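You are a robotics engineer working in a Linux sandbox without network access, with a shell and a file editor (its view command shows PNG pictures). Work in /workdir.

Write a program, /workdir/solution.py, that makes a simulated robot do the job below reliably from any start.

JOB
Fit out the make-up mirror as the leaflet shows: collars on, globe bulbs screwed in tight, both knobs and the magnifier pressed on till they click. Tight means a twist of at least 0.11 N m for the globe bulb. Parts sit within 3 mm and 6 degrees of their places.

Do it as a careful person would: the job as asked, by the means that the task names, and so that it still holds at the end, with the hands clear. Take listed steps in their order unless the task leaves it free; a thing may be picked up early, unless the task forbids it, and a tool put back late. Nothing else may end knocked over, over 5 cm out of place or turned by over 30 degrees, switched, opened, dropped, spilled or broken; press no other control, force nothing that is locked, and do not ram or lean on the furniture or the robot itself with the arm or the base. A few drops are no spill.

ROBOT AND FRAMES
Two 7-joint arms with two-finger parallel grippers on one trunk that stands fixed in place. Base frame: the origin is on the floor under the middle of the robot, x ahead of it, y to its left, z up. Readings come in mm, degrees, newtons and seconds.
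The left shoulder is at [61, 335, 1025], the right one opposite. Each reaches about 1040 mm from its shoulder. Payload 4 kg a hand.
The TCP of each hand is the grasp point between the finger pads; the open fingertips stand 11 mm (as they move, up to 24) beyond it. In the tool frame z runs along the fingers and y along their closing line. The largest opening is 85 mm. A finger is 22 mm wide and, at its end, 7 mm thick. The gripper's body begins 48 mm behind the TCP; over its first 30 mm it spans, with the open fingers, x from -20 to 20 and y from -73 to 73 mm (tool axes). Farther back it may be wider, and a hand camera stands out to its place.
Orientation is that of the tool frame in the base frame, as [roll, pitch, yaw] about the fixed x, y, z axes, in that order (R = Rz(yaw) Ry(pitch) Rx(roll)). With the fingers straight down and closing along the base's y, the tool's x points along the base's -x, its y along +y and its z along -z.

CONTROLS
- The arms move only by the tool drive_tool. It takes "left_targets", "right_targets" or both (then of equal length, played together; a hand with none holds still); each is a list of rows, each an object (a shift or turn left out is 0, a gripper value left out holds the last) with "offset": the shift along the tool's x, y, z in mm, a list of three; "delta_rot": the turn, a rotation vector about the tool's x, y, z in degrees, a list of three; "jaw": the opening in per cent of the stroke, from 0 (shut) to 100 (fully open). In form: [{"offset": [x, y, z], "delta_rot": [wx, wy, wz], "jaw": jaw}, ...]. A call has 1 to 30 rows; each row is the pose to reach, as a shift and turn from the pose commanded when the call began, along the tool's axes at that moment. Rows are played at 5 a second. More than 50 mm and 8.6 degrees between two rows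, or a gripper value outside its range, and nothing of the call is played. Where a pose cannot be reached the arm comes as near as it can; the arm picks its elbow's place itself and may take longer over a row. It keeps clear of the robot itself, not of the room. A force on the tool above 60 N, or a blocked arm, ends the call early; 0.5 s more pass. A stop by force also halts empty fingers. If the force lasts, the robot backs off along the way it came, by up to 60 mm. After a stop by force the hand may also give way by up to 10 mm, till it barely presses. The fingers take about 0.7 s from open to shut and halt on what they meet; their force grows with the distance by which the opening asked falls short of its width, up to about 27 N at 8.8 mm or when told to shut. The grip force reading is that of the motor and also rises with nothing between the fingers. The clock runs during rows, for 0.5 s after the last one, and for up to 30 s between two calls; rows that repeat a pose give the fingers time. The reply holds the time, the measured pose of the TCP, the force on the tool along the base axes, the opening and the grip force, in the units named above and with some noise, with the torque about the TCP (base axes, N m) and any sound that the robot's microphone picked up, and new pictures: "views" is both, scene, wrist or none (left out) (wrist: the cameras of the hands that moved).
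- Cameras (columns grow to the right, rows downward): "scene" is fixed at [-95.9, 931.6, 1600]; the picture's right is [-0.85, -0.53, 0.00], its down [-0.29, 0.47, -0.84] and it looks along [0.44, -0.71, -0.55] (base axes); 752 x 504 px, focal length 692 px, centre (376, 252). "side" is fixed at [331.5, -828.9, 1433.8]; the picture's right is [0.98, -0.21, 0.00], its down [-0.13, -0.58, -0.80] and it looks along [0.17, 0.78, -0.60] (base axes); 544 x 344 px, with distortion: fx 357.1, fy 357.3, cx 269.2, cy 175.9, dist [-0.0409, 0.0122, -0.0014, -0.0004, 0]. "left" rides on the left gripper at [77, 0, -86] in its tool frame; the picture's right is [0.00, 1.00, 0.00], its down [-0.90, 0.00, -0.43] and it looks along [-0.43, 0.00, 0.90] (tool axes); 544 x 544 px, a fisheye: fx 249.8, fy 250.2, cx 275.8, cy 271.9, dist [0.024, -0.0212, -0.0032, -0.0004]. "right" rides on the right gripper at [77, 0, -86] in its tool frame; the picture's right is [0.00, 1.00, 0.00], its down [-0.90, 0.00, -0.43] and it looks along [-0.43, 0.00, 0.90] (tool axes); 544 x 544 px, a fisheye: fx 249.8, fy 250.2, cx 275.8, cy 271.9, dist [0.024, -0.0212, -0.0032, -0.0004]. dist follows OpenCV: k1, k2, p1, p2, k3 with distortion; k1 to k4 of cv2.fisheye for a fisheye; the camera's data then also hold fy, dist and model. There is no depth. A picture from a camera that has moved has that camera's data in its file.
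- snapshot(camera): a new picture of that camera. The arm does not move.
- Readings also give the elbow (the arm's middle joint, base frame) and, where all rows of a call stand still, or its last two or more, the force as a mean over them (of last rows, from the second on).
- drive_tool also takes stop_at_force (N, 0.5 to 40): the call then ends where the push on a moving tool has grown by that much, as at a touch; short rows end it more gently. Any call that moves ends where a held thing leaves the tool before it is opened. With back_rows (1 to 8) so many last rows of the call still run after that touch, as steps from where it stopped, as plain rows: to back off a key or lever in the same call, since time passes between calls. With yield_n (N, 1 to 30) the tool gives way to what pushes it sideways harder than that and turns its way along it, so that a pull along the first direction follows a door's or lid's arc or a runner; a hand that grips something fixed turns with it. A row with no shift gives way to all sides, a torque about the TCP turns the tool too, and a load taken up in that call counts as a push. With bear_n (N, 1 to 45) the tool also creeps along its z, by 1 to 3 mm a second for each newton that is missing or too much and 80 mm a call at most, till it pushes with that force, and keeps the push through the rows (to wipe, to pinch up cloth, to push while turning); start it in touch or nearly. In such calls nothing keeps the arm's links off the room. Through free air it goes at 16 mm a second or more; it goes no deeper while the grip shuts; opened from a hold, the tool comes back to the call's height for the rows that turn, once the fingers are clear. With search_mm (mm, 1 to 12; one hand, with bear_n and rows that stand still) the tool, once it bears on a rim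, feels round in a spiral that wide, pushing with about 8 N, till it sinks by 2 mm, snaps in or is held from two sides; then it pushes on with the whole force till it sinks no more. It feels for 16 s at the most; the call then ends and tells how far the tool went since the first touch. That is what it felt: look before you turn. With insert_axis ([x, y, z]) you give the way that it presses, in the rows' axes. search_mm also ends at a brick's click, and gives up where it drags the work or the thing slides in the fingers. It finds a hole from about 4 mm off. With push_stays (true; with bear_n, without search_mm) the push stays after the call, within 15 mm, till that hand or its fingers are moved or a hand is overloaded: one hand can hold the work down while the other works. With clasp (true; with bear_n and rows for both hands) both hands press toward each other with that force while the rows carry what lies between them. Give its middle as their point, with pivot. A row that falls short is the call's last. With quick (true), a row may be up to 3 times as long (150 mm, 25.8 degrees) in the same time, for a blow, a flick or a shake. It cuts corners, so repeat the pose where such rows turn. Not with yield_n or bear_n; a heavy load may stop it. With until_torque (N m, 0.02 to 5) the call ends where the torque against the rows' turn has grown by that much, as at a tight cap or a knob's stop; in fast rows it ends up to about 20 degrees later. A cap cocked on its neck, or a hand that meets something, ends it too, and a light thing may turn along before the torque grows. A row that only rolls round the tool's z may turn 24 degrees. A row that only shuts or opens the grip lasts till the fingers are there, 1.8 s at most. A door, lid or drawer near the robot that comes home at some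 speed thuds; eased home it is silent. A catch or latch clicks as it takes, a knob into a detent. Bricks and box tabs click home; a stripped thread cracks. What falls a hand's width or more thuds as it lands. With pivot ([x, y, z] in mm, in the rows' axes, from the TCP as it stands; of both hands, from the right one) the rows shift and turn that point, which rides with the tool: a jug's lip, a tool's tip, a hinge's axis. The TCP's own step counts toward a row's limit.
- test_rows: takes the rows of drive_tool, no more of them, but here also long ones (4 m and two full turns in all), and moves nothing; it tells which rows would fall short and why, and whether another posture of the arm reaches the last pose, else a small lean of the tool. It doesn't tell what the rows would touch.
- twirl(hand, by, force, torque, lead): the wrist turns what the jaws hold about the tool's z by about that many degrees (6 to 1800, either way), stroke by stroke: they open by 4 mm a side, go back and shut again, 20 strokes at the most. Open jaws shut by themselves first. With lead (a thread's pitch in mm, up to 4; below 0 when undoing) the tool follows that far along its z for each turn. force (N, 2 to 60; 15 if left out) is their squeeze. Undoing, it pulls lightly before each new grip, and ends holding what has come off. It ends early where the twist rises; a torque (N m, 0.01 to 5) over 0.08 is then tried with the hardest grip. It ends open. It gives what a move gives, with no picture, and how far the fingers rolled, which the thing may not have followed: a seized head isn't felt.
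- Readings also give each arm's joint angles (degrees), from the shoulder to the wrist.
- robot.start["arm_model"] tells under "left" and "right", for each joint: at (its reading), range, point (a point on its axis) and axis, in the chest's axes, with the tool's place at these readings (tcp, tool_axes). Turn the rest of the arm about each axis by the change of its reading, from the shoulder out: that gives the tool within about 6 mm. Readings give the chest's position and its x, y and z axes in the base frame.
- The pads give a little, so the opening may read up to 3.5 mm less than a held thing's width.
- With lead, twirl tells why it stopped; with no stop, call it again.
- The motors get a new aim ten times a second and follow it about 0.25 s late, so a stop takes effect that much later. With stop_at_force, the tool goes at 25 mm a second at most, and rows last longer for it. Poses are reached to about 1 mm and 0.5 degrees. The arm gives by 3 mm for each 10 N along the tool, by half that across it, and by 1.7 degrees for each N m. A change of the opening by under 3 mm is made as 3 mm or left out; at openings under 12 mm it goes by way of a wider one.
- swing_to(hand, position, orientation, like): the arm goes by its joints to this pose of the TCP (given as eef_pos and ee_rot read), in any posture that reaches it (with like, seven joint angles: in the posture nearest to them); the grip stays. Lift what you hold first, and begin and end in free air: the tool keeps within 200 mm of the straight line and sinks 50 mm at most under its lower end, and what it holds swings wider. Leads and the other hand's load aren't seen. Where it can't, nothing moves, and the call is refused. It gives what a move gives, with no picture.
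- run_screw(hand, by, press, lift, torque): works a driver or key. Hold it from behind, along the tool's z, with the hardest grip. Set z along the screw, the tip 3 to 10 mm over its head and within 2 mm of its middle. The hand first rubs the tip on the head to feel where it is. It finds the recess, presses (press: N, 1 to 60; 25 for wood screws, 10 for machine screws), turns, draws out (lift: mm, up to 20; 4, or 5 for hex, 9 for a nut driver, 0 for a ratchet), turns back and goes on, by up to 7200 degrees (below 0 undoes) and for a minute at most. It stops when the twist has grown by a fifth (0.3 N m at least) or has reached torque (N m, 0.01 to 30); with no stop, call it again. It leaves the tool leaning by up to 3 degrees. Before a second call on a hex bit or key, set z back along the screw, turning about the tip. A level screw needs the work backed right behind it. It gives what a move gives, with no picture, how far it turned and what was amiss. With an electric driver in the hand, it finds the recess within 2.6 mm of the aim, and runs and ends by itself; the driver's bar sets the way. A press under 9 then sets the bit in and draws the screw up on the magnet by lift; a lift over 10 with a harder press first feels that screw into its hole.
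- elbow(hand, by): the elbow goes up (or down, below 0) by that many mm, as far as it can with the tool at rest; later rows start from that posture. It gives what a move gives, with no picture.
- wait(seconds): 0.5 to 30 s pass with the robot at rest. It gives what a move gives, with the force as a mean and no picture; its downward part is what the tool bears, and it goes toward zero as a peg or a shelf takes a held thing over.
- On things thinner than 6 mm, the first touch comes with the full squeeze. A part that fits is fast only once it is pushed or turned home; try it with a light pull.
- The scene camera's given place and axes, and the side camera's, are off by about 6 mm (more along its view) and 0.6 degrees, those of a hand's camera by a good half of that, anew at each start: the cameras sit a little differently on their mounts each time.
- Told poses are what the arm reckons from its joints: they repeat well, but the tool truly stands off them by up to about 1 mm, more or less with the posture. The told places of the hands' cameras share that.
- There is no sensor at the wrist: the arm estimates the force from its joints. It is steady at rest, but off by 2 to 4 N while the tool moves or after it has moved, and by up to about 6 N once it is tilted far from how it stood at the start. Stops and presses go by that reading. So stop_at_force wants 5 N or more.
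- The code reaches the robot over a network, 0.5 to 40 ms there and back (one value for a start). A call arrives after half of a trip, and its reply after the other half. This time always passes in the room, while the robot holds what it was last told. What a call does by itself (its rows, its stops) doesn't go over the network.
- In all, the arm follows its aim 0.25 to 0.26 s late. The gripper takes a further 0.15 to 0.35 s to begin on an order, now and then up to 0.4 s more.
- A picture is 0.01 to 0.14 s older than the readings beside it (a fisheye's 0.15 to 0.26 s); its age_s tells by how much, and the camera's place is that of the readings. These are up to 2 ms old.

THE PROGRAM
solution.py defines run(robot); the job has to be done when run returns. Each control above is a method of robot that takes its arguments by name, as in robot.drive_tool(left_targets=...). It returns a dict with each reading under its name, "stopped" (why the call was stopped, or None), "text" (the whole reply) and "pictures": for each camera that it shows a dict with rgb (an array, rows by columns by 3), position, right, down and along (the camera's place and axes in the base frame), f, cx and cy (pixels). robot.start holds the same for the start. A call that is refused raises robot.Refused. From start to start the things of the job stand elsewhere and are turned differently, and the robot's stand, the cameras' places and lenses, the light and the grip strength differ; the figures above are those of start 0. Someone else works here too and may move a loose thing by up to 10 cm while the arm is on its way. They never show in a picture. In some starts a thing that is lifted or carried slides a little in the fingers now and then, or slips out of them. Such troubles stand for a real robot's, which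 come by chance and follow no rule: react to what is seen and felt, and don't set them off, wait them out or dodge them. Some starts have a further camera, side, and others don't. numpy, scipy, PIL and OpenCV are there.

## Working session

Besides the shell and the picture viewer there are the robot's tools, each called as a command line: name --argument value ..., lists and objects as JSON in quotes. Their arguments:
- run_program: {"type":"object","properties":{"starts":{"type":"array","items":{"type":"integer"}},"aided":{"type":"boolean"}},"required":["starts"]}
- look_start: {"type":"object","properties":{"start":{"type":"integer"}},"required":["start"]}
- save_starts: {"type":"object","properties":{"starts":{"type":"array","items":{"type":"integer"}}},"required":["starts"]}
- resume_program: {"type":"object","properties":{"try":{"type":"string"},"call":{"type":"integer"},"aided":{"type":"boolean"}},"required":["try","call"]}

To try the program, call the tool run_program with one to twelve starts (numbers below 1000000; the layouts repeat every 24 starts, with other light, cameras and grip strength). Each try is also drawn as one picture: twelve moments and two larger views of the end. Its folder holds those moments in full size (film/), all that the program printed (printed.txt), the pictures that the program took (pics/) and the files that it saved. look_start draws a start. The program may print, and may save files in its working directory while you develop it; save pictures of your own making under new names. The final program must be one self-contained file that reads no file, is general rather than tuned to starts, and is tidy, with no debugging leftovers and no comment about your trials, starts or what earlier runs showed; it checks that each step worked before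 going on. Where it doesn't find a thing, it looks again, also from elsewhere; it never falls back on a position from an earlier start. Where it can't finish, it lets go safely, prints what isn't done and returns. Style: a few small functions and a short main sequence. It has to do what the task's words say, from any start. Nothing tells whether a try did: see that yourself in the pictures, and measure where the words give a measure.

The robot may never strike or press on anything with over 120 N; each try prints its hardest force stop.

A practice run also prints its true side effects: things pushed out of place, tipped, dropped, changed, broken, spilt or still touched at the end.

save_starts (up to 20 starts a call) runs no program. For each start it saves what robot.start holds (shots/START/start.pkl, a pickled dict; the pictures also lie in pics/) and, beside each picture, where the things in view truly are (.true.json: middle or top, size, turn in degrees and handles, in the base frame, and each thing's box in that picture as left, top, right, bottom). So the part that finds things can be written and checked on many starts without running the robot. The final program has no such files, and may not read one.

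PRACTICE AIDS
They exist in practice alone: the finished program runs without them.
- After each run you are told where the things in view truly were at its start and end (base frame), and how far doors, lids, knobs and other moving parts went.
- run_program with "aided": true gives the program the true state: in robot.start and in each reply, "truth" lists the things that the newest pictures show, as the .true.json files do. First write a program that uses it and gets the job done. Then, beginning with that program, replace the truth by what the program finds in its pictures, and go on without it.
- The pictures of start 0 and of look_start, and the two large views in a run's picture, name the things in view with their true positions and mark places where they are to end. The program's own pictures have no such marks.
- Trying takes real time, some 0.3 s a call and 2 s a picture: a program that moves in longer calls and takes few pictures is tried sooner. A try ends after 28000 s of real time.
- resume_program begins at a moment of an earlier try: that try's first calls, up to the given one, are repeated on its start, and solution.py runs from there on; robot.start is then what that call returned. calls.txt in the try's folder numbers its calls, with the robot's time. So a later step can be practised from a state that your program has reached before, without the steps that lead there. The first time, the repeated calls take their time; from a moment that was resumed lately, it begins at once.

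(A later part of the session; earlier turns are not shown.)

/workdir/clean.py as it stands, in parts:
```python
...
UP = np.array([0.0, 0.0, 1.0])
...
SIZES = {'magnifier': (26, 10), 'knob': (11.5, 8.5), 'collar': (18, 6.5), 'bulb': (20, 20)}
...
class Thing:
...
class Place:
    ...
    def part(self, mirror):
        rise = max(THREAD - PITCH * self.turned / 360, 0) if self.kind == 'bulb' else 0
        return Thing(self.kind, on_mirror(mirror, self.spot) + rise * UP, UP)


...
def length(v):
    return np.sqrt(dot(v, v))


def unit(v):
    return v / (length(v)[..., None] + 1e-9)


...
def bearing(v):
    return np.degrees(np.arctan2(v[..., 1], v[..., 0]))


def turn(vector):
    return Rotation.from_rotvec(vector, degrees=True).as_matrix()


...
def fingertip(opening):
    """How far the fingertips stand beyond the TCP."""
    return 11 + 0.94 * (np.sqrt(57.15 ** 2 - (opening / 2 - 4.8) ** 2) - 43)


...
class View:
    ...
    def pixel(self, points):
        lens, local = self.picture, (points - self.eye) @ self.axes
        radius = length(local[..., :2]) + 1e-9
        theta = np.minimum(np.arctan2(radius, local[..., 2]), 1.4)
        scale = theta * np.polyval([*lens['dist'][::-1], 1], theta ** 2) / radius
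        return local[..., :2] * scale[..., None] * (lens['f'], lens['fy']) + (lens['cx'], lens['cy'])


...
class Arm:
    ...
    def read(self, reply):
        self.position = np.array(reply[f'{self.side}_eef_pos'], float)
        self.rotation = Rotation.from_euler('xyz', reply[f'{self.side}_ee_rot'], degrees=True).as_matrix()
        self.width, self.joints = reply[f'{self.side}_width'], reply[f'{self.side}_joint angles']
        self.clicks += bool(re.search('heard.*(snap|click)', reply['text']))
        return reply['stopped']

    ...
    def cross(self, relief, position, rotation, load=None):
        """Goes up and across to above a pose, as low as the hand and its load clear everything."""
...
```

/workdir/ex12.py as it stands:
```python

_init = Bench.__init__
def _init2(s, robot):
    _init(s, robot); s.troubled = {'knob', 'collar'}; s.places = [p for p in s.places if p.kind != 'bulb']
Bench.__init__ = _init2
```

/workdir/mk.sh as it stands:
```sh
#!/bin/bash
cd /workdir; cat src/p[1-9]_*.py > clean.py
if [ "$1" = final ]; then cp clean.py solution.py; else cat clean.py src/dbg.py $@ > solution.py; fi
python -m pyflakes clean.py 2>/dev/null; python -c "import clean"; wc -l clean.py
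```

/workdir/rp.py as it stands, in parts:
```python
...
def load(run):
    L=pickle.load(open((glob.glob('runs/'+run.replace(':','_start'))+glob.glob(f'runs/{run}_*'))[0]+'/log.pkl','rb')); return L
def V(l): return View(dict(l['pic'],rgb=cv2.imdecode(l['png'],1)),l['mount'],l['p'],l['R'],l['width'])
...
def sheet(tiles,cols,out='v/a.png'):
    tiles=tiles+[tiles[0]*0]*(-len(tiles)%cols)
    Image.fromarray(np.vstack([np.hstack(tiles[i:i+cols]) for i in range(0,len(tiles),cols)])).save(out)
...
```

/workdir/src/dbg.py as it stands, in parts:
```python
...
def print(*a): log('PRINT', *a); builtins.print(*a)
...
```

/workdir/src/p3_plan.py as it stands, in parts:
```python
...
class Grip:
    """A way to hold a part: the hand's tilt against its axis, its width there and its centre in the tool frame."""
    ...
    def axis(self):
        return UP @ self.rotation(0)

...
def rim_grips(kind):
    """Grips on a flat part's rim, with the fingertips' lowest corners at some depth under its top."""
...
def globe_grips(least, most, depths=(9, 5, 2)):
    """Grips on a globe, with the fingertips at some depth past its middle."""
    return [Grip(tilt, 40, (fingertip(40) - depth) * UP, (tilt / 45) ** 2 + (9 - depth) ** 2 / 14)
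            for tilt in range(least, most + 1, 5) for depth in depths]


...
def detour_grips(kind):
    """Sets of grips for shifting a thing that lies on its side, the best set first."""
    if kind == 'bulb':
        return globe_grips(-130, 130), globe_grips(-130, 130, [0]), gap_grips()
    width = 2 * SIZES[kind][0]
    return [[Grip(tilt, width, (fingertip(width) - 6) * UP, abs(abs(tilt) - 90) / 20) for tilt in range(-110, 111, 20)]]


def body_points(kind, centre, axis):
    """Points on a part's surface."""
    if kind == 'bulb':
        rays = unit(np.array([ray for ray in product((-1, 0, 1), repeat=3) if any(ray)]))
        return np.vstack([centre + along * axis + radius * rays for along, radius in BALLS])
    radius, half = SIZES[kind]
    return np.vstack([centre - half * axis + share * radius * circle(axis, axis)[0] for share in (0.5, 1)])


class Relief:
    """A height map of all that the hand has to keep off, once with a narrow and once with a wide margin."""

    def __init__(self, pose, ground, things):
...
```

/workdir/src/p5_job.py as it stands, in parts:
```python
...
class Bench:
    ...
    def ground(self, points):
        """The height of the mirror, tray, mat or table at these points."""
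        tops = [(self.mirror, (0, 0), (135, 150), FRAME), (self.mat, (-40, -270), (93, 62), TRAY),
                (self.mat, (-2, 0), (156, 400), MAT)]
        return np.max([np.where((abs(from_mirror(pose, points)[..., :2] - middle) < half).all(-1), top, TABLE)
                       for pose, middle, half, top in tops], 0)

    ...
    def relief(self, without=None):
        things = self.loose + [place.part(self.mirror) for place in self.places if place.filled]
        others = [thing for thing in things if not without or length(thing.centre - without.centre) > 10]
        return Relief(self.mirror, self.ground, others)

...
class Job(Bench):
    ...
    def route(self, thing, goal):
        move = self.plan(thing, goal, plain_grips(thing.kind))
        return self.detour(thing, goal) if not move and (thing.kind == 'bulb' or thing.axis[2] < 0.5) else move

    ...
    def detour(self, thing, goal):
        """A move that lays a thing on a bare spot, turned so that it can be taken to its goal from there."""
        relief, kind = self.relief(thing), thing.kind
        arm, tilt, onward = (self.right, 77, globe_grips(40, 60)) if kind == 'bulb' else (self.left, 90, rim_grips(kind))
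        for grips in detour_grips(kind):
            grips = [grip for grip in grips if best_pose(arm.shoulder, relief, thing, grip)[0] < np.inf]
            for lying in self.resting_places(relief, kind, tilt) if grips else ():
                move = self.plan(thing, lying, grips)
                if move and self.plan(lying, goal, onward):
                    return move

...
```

resume_program --try "027_start30" --call 215 --aided true

```text
start 30: the program ran to its end; ended at 4894 s after 3455 calls; force stops 0; side effects: none; picture: runs/030_start30/film.png
truly, at the start (base frame, mm): make-up mirror middle [625.0, -30.0, 827.0], turned -90.0 degrees; brass collar middle [515.0, 185.0, 811.0], turned -90.0 degrees; brass collar middle [515.0, 250.0, 811.0], turned -90.0 degrees; brass collar middle [580.0, 185.0, 811.0], turned -90.0 degrees; brass collar middle [580.0, 250.0, 811.0], turned -90.0 degrees; brass collar middle [663.0, 156.0, 811.0], turned 23.0 degrees; brass collar middle [663.0, 247.0, 811.0], turned 67.0 degrees; globe bulb middle [523.0, -269.0, 841.0], turned -90.0 degrees; globe bulb middle [585.0, -269.0, 841.0], turned -90.0 degrees; globe bulb middle [647.0, -269.0, 841.0], turned -90.0 degrees; globe bulb middle [523.0, -331.0, 841.0], turned -90.0 degrees; globe bulb middle [519.0, -406.0, 822.0], turned 135.0 degrees; globe bulb middle [653.0, -472.0, 817.0], turned -74.0 degrees; dimmer knob middle [491.0, 323.0, 814.0], turned -49.0 degrees; dimmer knob middle [642.0, 327.0, 814.0], turned 139.0 degrees; spot magnifier middle [582.0, 320.0, 815.0], turned -90.0 degrees
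truly, at the end (base frame, mm): make-up mirror middle [625.0, -30.0, 827.0], turned -90.0 degrees; brass collar middle [691.0, 318.0, 822.0], turned -165.0 degrees; brass collar middle [515.0, 250.0, 811.0], turned -90.0 degrees; brass collar middle [580.0, 185.0, 811.0], turned -90.0 degrees; brass collar middle [580.0, 250.0, 811.0], turned -90.0 degrees; brass collar middle [663.0, 156.0, 811.0], turned 23.0 degrees; brass collar middle [663.0, 247.0, 811.0], turned 67.0 degrees; globe bulb middle [523.0, -269.0, 841.0], turned -90.0 degrees; globe bulb middle [585.0, -269.0, 841.0], turned -90.0 degrees; globe bulb middle [647.0, -269.0, 841.0], turned -90.0 degrees; globe bulb middle [523.0, -331.0, 841.0], turned -90.0 degrees; globe bulb middle [519.0, -406.0, 822.0], turned 135.0 degrees; globe bulb middle [653.0, -472.0, 817.0], turned -74.0 degrees; dimmer knob middle [525.0, -92.0, 842.0], turned -106.0 degrees; dimmer knob middle [647.0, 311.0, 816.0], turned 34.0 degrees; spot magnifier middle [527.0, -30.0, 843.0], turned -130.0 degrees
Stopped: no knob lies where it can be gripped. Not done: knob, collar, collar, collar, collar, collar, collar
```

```bash
cd /workdir && python - <<'E'
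p='src/p3_plan.py'; s=open(p).read()
old=s[s.index("    width = 2 * SIZES[kind][0]\n"):s.index("def body_points(")]
new='''    radius, half = SIZES[kind]
    ways = [(tilt, 2 * radius, 0) for tilt in (70, 90, 110)] + [(90, 2 * half, 90)]
    return [[Grip(side * tilt, width, (fingertip(width) - 6) * UP, abs(tilt - 90) / 20, roll)
             for tilt, width, roll in ways for side in (1, -1)]]


'''
s=s.replace(old,new); open(p,'w').write(s)
p='src/p5_job.py'; s=open(p).read()
s=s.replace('''        relief, kind = self.relief(thing), thing.kind
        arm, tilt, onward = (self.right, 77, globe_grips(40, 60)) if kind == 'bulb' else (self.left, 90, rim_grips(kind))
''','''        relief, kind = self.relief(thing), thing.kind
        arm = self.right if kind == 'bulb' else self.left
        tilt, onward = (77, globe_grips(40, 60)) if kind == 'bulb' else (90, rim_grips(kind))
''')
open(p,'w').write(s)
E
./mk.sh ex12.py; awk 'length>120' clean.py
cat > top9.py <<'E'
from rp import *
class R: start={f'{s}_{k}':v for s in ('left','right') for k,v in (('eef_pos',[0,0,0]),('ee_rot',[0,0,0]),('width',0),('joint angles',[0]*7))}|{'text':'','stopped':None}
j=Job(R); j.mirror=j.mat=np.array([625.,-30,0]); A=lambda *x:np.array(x,float); H=lambda h:turn(h*UP)[:,0]
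for p in j.places[:2]: p.filled=p.home=True
base=[Thing('collar',A(x,y,811.5),UP) for x,y in ((515,250),(580,185),(580,250),(663,156),(663,247),(515,185))]
k=Thing('knob',A(647.5,311,816.5),H(-56)); j.loose=base[:5]+[k,Thing('collar',A(691,318,823),H(-75))]
goal=j.places[2].part(j.mirror); m=j.route(k,goal); print(m and (m.grip,m.goal))
rng=np.random.default_rng(0); n=[0,0,0]
for kind,pl in (('knob',2),('collar',7)):
  n=[0,0,0]; t0=time.time()
  while sum(n)<40:
    c=A(rng.uniform(480,760),rng.uniform(140,480),0); r=SIZES[kind][0]
    if any(length((c-b.centre)[:2])<18+r for b in base): continue
    k=Thing(kind,c+(j.ground(c)+r)*UP,H(rng.uniform(0,360) if kind=='knob' else rng.uniform(-90,90))); j.loose=base+[k]; goal=j.places[pl].part(j.mirror)
    m=j.route(k,goal); n[0 if m and m.goal is goal else 1 if m else 2]+=1
    if not m: print('  none',c.round(),round(bearing(k.axis)),round(min(length((c-b.centre)[:2]) for b in base)))
  print(kind,'direct, detour, none',n,round(time.time()-t0))
E
python top9.py
```

```text
1079 clean.py
(Grip(tilt=-90, width=17.0, centre=array([ 0. ,  0. , 18.2]), cost=0.0, roll=90), Thing(kind='knob', centre=array([585. , 450. , 811.5]), axis=array([ 1., -0.,  0.]), score=0.0))
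  none [632. 242.   0.] 152 32
  none [751. 145.   0.] -49 89
  none [637. 228.   0.] 87 32
knob direct, detour, none [18, 19, 3] 19
collar direct, detour, none [25, 15, 0] 17
```

resume_program --try "027_start30" --call 215 --aided true

```text
start 30: the program ran to its end; ended at 914 s after 394 calls; force stops 0; side effects: none; picture: runs/031_start30/film.png
truly, at the start (base frame, mm): make-up mirror middle [625.0, -30.0, 827.0], turned -90.0 degrees; brass collar middle [515.0, 185.0, 811.0], turned -90.0 degrees; brass collar middle [515.0, 250.0, 811.0], turned -90.0 degrees; brass collar middle [580.0, 185.0, 811.0], turned -90.0 degrees; brass collar middle [580.0, 250.0, 811.0], turned -90.0 degrees; brass collar middle [663.0, 156.0, 811.0], turned 23.0 degrees; brass collar middle [663.0, 247.0, 811.0], turned 67.0 degrees; globe bulb middle [523.0, -269.0, 841.0], turned -90.0 degrees; globe bulb middle [585.0, -269.0, 841.0], turned -90.0 degrees; globe bulb middle [647.0, -269.0, 841.0], turned -90.0 degrees; globe bulb middle [523.0, -331.0, 841.0], turned -90.0 degrees; globe bulb middle [519.0, -406.0, 822.0], turned 135.0 degrees; globe bulb middle [653.0, -472.0, 817.0], turned -74.0 degrees; dimmer knob middle [491.0, 323.0, 814.0], turned -49.0 degrees; dimmer knob middle [642.0, 327.0, 814.0], turned 139.0 degrees; spot magnifier middle [582.0, 320.0, 815.0], turned -90.0 degrees
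truly, at the end (base frame, mm): make-up mirror middle [625.0, -30.0, 827.0], turned -90.0 degrees; brass collar middle [570.0, -149.0, 839.0], turned -71.0 degrees; brass collar middle [646.0, -149.0, 839.0], turned -120.0 degrees; brass collar middle [645.0, 87.0, 839.0], turned -90.0 degrees; brass collar middle [571.0, 88.0, 839.0], turned -109.0 degrees; brass collar middle [720.0, 87.0, 839.0], turned 73.0 degrees; brass collar middle [720.0, -148.0, 839.0], turned 37.0 degrees; globe bulb middle [523.0, -269.0, 841.0], turned -90.0 degrees; globe bulb middle [585.0, -269.0, 841.0], turned -90.0 degrees; globe bulb middle [647.0, -269.0, 841.0], turned -90.0 degrees; globe bulb middle [523.0, -331.0, 841.0], turned -90.0 degrees; globe bulb middle [519.0, -406.0, 822.0], turned 135.0 degrees; globe bulb middle [653.0, -472.0, 817.0], turned -74.0 degrees; dimmer knob middle [525.0, -92.0, 842.0], turned -178.0 degrees; dimmer knob middle [525.0, 32.0, 842.0], turned 58.0 degrees; spot magnifier middle [527.0, -30.0, 843.0], turned -130.0 degrees
```

resume_program --try "027_start35" --call 266 --aided true

```text
start 35: the program ran to its end; ended at 1033 s after 420 calls; force stops 0; side effects: none; picture: runs/032_start35/film.png
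truly, at the start (base frame, mm): make-up mirror middle [675.0, -80.0, 827.0], turned -90.0 degrees; brass collar middle [565.0, 135.0, 811.0], turned -90.0 degrees; brass collar middle [565.0, 200.0, 811.0], turned -90.0 degrees; brass collar middle [630.0, 135.0, 811.0], turned -90.0 degrees; brass collar middle [639.0, 235.0, 811.0], turned 57.0 degrees; brass collar middle [693.0, 109.0, 811.0], turned -23.0 degrees; brass collar middle [715.0, 190.0, 811.0], turned 158.0 degrees; globe bulb middle [573.0, -319.0, 841.0], turned -90.0 degrees; globe bulb middle [635.0, -319.0, 841.0], turned -90.0 degrees; globe bulb middle [697.0, -319.0, 841.0], turned -90.0 degrees; globe bulb middle [652.0, -476.0, 819.0], turned -88.0 degrees; globe bulb middle [635.0, -381.0, 841.0], turned -90.0 degrees; globe bulb middle [562.0, -420.0, 837.0], turned -131.0 degrees; dimmer knob middle [551.0, 282.0, 814.0], turned -176.0 degrees; dimmer knob middle [715.0, 309.0, 814.0], turned 101.0 degrees; spot magnifier middle [627.0, 305.0, 815.0], turned 170.0 degrees
truly, at the end (base frame, mm): make-up mirror middle [675.0, -80.0, 827.0], turned -90.0 degrees; brass collar middle [620.0, 39.0, 839.0], turned -101.0 degrees; brass collar middle [695.0, -197.0, 839.0], turned -7.0 degrees; brass collar middle [621.0, -197.0, 839.0], turned -113.0 degrees; brass collar middle [771.0, -197.0, 839.0], turned 27.0 degrees; brass collar middle [769.0, 39.0, 839.0], turned 1.0 degrees; brass collar middle [695.0, 39.0, 839.0], turned 167.0 degrees; globe bulb middle [573.0, -319.0, 841.0], turned -90.0 degrees; globe bulb middle [635.0, -319.0, 841.0], turned -90.0 degrees; globe bulb middle [697.0, -319.0, 841.0], turned -90.0 degrees; globe bulb middle [661.0, -477.0, 820.0], turned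 -45.0 degrees; globe bulb middle [635.0, -381.0, 841.0], turned -90.0 degrees; globe bulb middle [562.0, -420.0, 837.0], turned -131.0 degrees; dimmer knob middle [575.0, -142.0, 842.0], turned 136.0 degrees; dimmer knob middle [575.0, -18.0, 842.0], turned 6.0 degrees; spot magnifier middle [577.0, -80.0, 843.0], turned 134.0 degrees
```

```bash
cd /workdir && for r in 031_start30 032_start35; do echo $r; grep -E '> (pick|press|set_down)|TROUBLE|heard' runs/$r/out.txt | grep -vE 'pick \(<\w+ \[[^]]*\] tilt 0 ' | sed 's/ t [0-9].*!!//' | cut -c1-170; python - <<E
from rp import *
L=load('$r'.replace('_start',':')); T={}
for l in L[-12:]:
    for t in l['truth'] or []:
        if t['centre'][2]>835 and 'bulb' not in t['name']: T[tuple(np.round(np.array(t['centre'][:2])/20))]=(t['name'][-6:],t['tilt'])
print(list(T.values()))
E
done
```

```text
031_start30
[75]    . drive l 20 {'stop_at_force': 28} heard: snap stopped in row 14 (left hand): the force on the tool changed by as much as was asked; the commanded pose now lies o
[109] > pick (<knob [518.2 433.7 812.5] tilt 90 az 138 s 0.59>, left, <grip tilt 60 w 23.0 c 2.9>, R(lean 30 to -45 yaw 139), R(lean 60 to -80 yaw -80))
[126]    . drive l 10 {'bear_n': 9, 'search_mm': 5} the left tool went since the first touch: [-0.3, 1.4, -6.2] heard: snap stopped in row 10 (left hand): it sank and bea
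[144] > pick (<knob [647.8 311.2 816.1] tilt 89 az -56 s 0.50>, left, <grip tilt -90 w 17.0 c 0.0>, R(lean 16 to 31 yaw 34), R(lean 0 to -0 yaw 90))
[152] > set_down (<knob [647.8 311.2 816.1] tilt 89 az -56 s 0.50>, left, <grip tilt -90 w 17.0 c 0.0>, R(lean 16 to 31 yaw 34), R(lean 0 to -0 yaw 90)) ([583.8 449.3 829
[168] > pick (<knob [584.4 445.6 811.3] tilt 88 az 1 s 0.63>, left, <grip tilt 65 w 23.0 c 4.0>, R(lean 23 to -176 yaw 1), R(lean 65 to -70 yaw -70))
[185]    . drive l 20 {'stop_at_force': 22} heard: snap stopped in row 11 (left hand): the force on the tool changed by as much as was asked; the commanded pose now lies 
[368] > pick (<collar [692.1 318.7 822. ] tilt 90 az -75 s 0.57>, left, <grip tilt 65 w 36 c 2.6>, R(lean 29 to 74 yaw -72), R(lean 65 to -40 yaw -40))
[('collar', 0), ('collar', 0), ('collar', 0), ('collar', 0), ('r knob', 0), ('r knob', 0), ('nifier', 0), ('collar', 0), ('collar', 0), ('collar', 0), ('collar', 1), ('collar', 0)]
032_start35
[76]    . drive l 20 {'stop_at_force': 28} heard: snap stopped in row 16 (left hand): the force on the tool changed by as much as was asked; the commanded pose now lies o
[93] > pick (<knob [723.3 358.2 812. ] tilt 91 az -62 s 0.59>, left, <grip tilt 75 w 23.0 c 3.5>, R(lean 20 to 82 yaw -60), R(lean 75 to -10 yaw -10))
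[109]    . drive l 20 {'stop_at_force': 22} heard: snap stopped in row 20 (left hand): the force on the tool changed by as much as was asked; the commanded pose now lies 
[125] > pick (<knob [657.4 391.3 812.5] tilt 89 az 36 s 0.60>, left, <grip tilt 75 w 23.0 c 4.8>, R(lean 22 to -96 yaw 34), R(lean 75 to -30 yaw -30))
[142]    . drive l 20 {'stop_at_force': 22} left hand out of reach, approached as far as the arm can: row 9 (row 9: the arm would meet the robot's body; short by 4.0 mm a
[153] TROUBLE the left hand was stopped (stopped in row 2 (left hand): the held thing left the tool; the commanded pose is now the measured one)
[194] > press knob(-100, 62)
[359] > pick (<collar [689.2 228.9 823. ] tilt 91 az -90 s 0.55>, left, <grip tilt 55 w 36 c 1.9>, R(lean 37 to 77 yaw -87), R(lean 55 to -40 yaw -40))
[393] > pick (<collar [553.4 248.1 823. ] tilt 89 az 74 s 0.51>, left, <grip tilt 45 w 36 c 1.3>, R(lean 44 to -103 yaw 72), R(lean 45 to -40 yaw -40))
[('collar', 0), ('collar', 0), ('collar', 0), ('collar', 0), ('r knob', 0), ('r knob', 0), ('nifier', 0), ('collar', 0), ('collar', 179), ('collar', 180), ('collar', 1), ('collar', 0)]
```

resume_program --try "027_start45" --call 274 --aided true

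```text
start 45: the program ran to its end; ended at 998 s after 379 calls; force stops 0; side effects: none; picture: runs/033_start45/film.png
truly, at the start (base frame, mm): make-up mirror middle [725.0, -80.0, 827.0], turned -90.0 degrees; brass collar middle [615.0, 135.0, 811.0], turned -90.0 degrees; brass collar middle [615.0, 200.0, 811.0], turned -90.0 degrees; brass collar middle [680.0, 135.0, 811.0], turned -90.0 degrees; brass collar middle [680.0, 200.0, 811.0], turned -90.0 degrees; brass collar middle [780.0, 131.0, 811.0], turned 15.0 degrees; brass collar middle [745.0, 200.0, 811.0], turned -90.0 degrees; globe bulb middle [623.0, -319.0, 841.0], turned -90.0 degrees; globe bulb middle [677.0, -261.0, 822.0], turned 125.0 degrees; globe bulb middle [755.0, -269.0, 827.0], turned 139.0 degrees; globe bulb middle [608.0, -452.0, 822.0], turned -81.0 degrees; globe bulb middle [735.0, -471.0, 822.0], turned -122.0 degrees; globe bulb middle [747.0, -381.0, 841.0], turned -90.0 degrees; dimmer knob middle [572.0, 322.0, 812.0], turned 127.0 degrees; dimmer knob middle [755.0, 270.0, 814.0], turned -90.0 degrees; spot magnifier middle [687.0, 297.0, 815.0], turned 161.0 degrees
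truly, at the end (base frame, mm): make-up mirror middle [725.0, -80.0, 827.0], turned -90.0 degrees; brass collar middle [745.0, 37.0, 839.0], turned -92.0 degrees; brass collar middle [671.0, 38.0, 839.0], turned -110.0 degrees; brass collar middle [821.0, 37.0, 839.0], turned -91.0 degrees; brass collar middle [745.0, -199.0, 839.0], turned 121.0 degrees; brass collar middle [670.0, -198.0, 839.0], turned -29.0 degrees; brass collar middle [820.0, -199.0, 839.0], turned -141.0 degrees; globe bulb middle [623.0, -319.0, 841.0], turned -90.0 degrees; globe bulb middle [677.0, -261.0, 822.0], turned 125.0 degrees; globe bulb middle [755.0, -269.0, 827.0], turned 139.0 degrees; globe bulb middle [608.0, -452.0, 822.0], turned -81.0 degrees; globe bulb middle [735.0, -471.0, 822.0], turned -122.0 degrees; globe bulb middle [747.0, -381.0, 841.0], turned -90.0 degrees; dimmer knob middle [625.0, -142.0, 842.0], turned 91.0 degrees; dimmer knob middle [625.0, -18.0, 842.0], turned 172.0 degrees; spot magnifier middle [627.0, -80.0, 843.0], turned 121.0 degrees
```

resume_program --try "027_start42" --call 260 --aided true

```text
start 42: the program ran to its end; ended at 971 s after 387 calls; force stops 0; side effects: none; picture: runs/034_start42/film.png
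truly, at the start (base frame, mm): make-up mirror middle [675.0, -30.0, 827.0], turned -90.0 degrees; brass collar middle [567.0, 309.0, 811.0], turned -152.0 degrees; brass collar middle [565.0, 250.0, 811.0], turned -90.0 degrees; brass collar middle [630.0, 185.0, 811.0], turned -90.0 degrees; brass collar middle [630.0, 250.0, 811.0], turned -90.0 degrees; brass collar middle [695.0, 185.0, 811.0], turned -90.0 degrees; brass collar middle [724.0, 247.0, 811.0], turned 171.0 degrees; globe bulb middle [573.0, -269.0, 841.0], turned -90.0 degrees; globe bulb middle [635.0, -269.0, 841.0], turned -90.0 degrees; globe bulb middle [697.0, -269.0, 841.0], turned -90.0 degrees; globe bulb middle [724.0, -424.0, 819.0], turned -97.0 degrees; globe bulb middle [571.0, -439.0, 827.0], turned -80.0 degrees; globe bulb middle [622.0, -385.0, 821.0], turned -136.0 degrees; dimmer knob middle [511.0, 330.0, 811.0], turned -163.0 degrees; dimmer knob middle [706.0, 298.0, 814.0], turned -163.0 degrees; spot magnifier middle [652.0, 345.0, 815.0], turned 91.0 degrees
truly, at the end (base frame, mm): make-up mirror middle [675.0, -30.0, 827.0], turned -90.0 degrees; brass collar middle [694.0, -148.0, 839.0], turned -178.0 degrees; brass collar middle [620.0, 88.0, 839.0], turned -99.0 degrees; brass collar middle [696.0, 87.0, 839.0], turned -100.0 degrees; brass collar middle [620.0, -148.0, 839.0], turned 50.0 degrees; brass collar middle [770.0, 88.0, 839.0], turned -100.0 degrees; brass collar middle [770.0, -148.0, 839.0], turned 151.0 degrees; globe bulb middle [573.0, -269.0, 841.0], turned -90.0 degrees; globe bulb middle [635.0, -269.0, 841.0], turned -90.0 degrees; globe bulb middle [697.0, -269.0, 841.0], turned -90.0 degrees; globe bulb middle [724.0, -424.0, 819.0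], turned -97.0 degrees; globe bulb middle [571.0, -439.0, 827.0], turned -80.0 degrees; globe bulb middle [622.0, -385.0, 821.0], turned -136.0 degrees; dimmer knob middle [575.0, 32.0, 842.0], turned 58.0 degrees; dimmer knob middle [575.0, -92.0, 842.0], turned -173.0 degrees; spot magnifier middle [577.0, -30.0, 843.0], turned 52.0 degrees
```

```bash
cd /workdir && cat > top10.py <<'E'
from rp import *
np.set_printoptions(precision=3)
R=sum([pickle.load(open(f'top1_{k}.pkl','rb')) for k in (0,1)],[]); D={(o['d'],o['i']):o for o in pickle.load(open('top.pkl','rb'))}
T=[]; prof=[]
for r in R:
    if not r['true'] or r['kind']!='collar': continue
    o=D[r['d'],r['i']]; vs=[V(l) for l in o['ls']]; f=r['f']; a=f.axis*np.sign(f.axis@o['a'])
    for v in vs:
        s=unit(v.eye-f.centre); e1=unit(a-s*(a@s)); e2=np.cross(s,e1); u=np.linspace(-22,22,150)
        P=f.centre+u[None,:,None]*e1+u[:,None,None]*e2
        T.append((a@s,np.clip(cv2.remap(v.rgb,v.pixel(P).astype(np.float32),None,cv2.INTER_CUBIC),0,255).astype(np.uint8)))
T.sort(key=lambda t:t[0]); print(np.array([t[0] for t in T]).round(2)); sheet([t[1] for t in T],9)
E
python top10.py
```

```text
[-0.47 -0.33 -0.31 -0.3  -0.3  -0.29 -0.28 -0.26 -0.24 -0.22 -0.2  -0.19 -0.19 -0.19 -0.17 -0.17 -0.17 -0.15 -0.13 -0.13 -0.11 -0.1  -0.09 -0.08 -0.04 -0.04 -0.04 -0.03  0.04  0.08  0.08  0.14  0.16
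  0.19  0.23  0.23  0.24  0.25  0.25  0.26  0.26  0.27  0.27  0.27  0.3   0.31  0.32  0.33  0.33  0.35  0.35  0.36  0.37  0.39]
```

View /workdir/v/a.png

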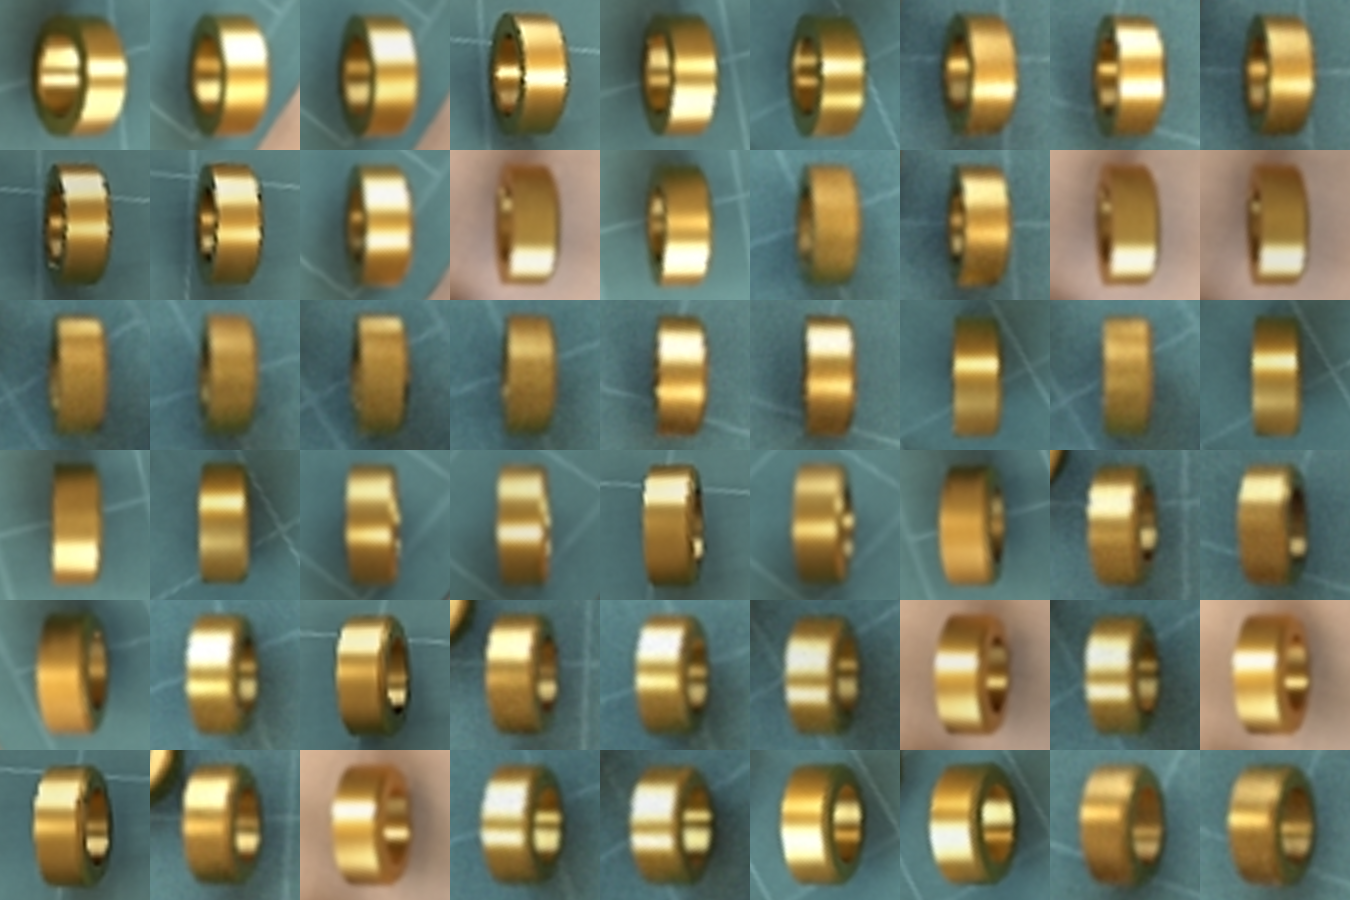

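```bash
cd /workdir && cp -r src src_v6 && ./mk.sh && tail -5 solution.py | cut -c1-80
```

```text
1079 clean.py
def run(robot):
    t0 = time.time()
    try: _run(_Robot(robot))
    except Exception: log(traceback.format_exc()); builtins.print(traceback.form
    finally: pickle.dump(_LOG, open('log.pkl', 'wb')); log('real', round(time.ti
```

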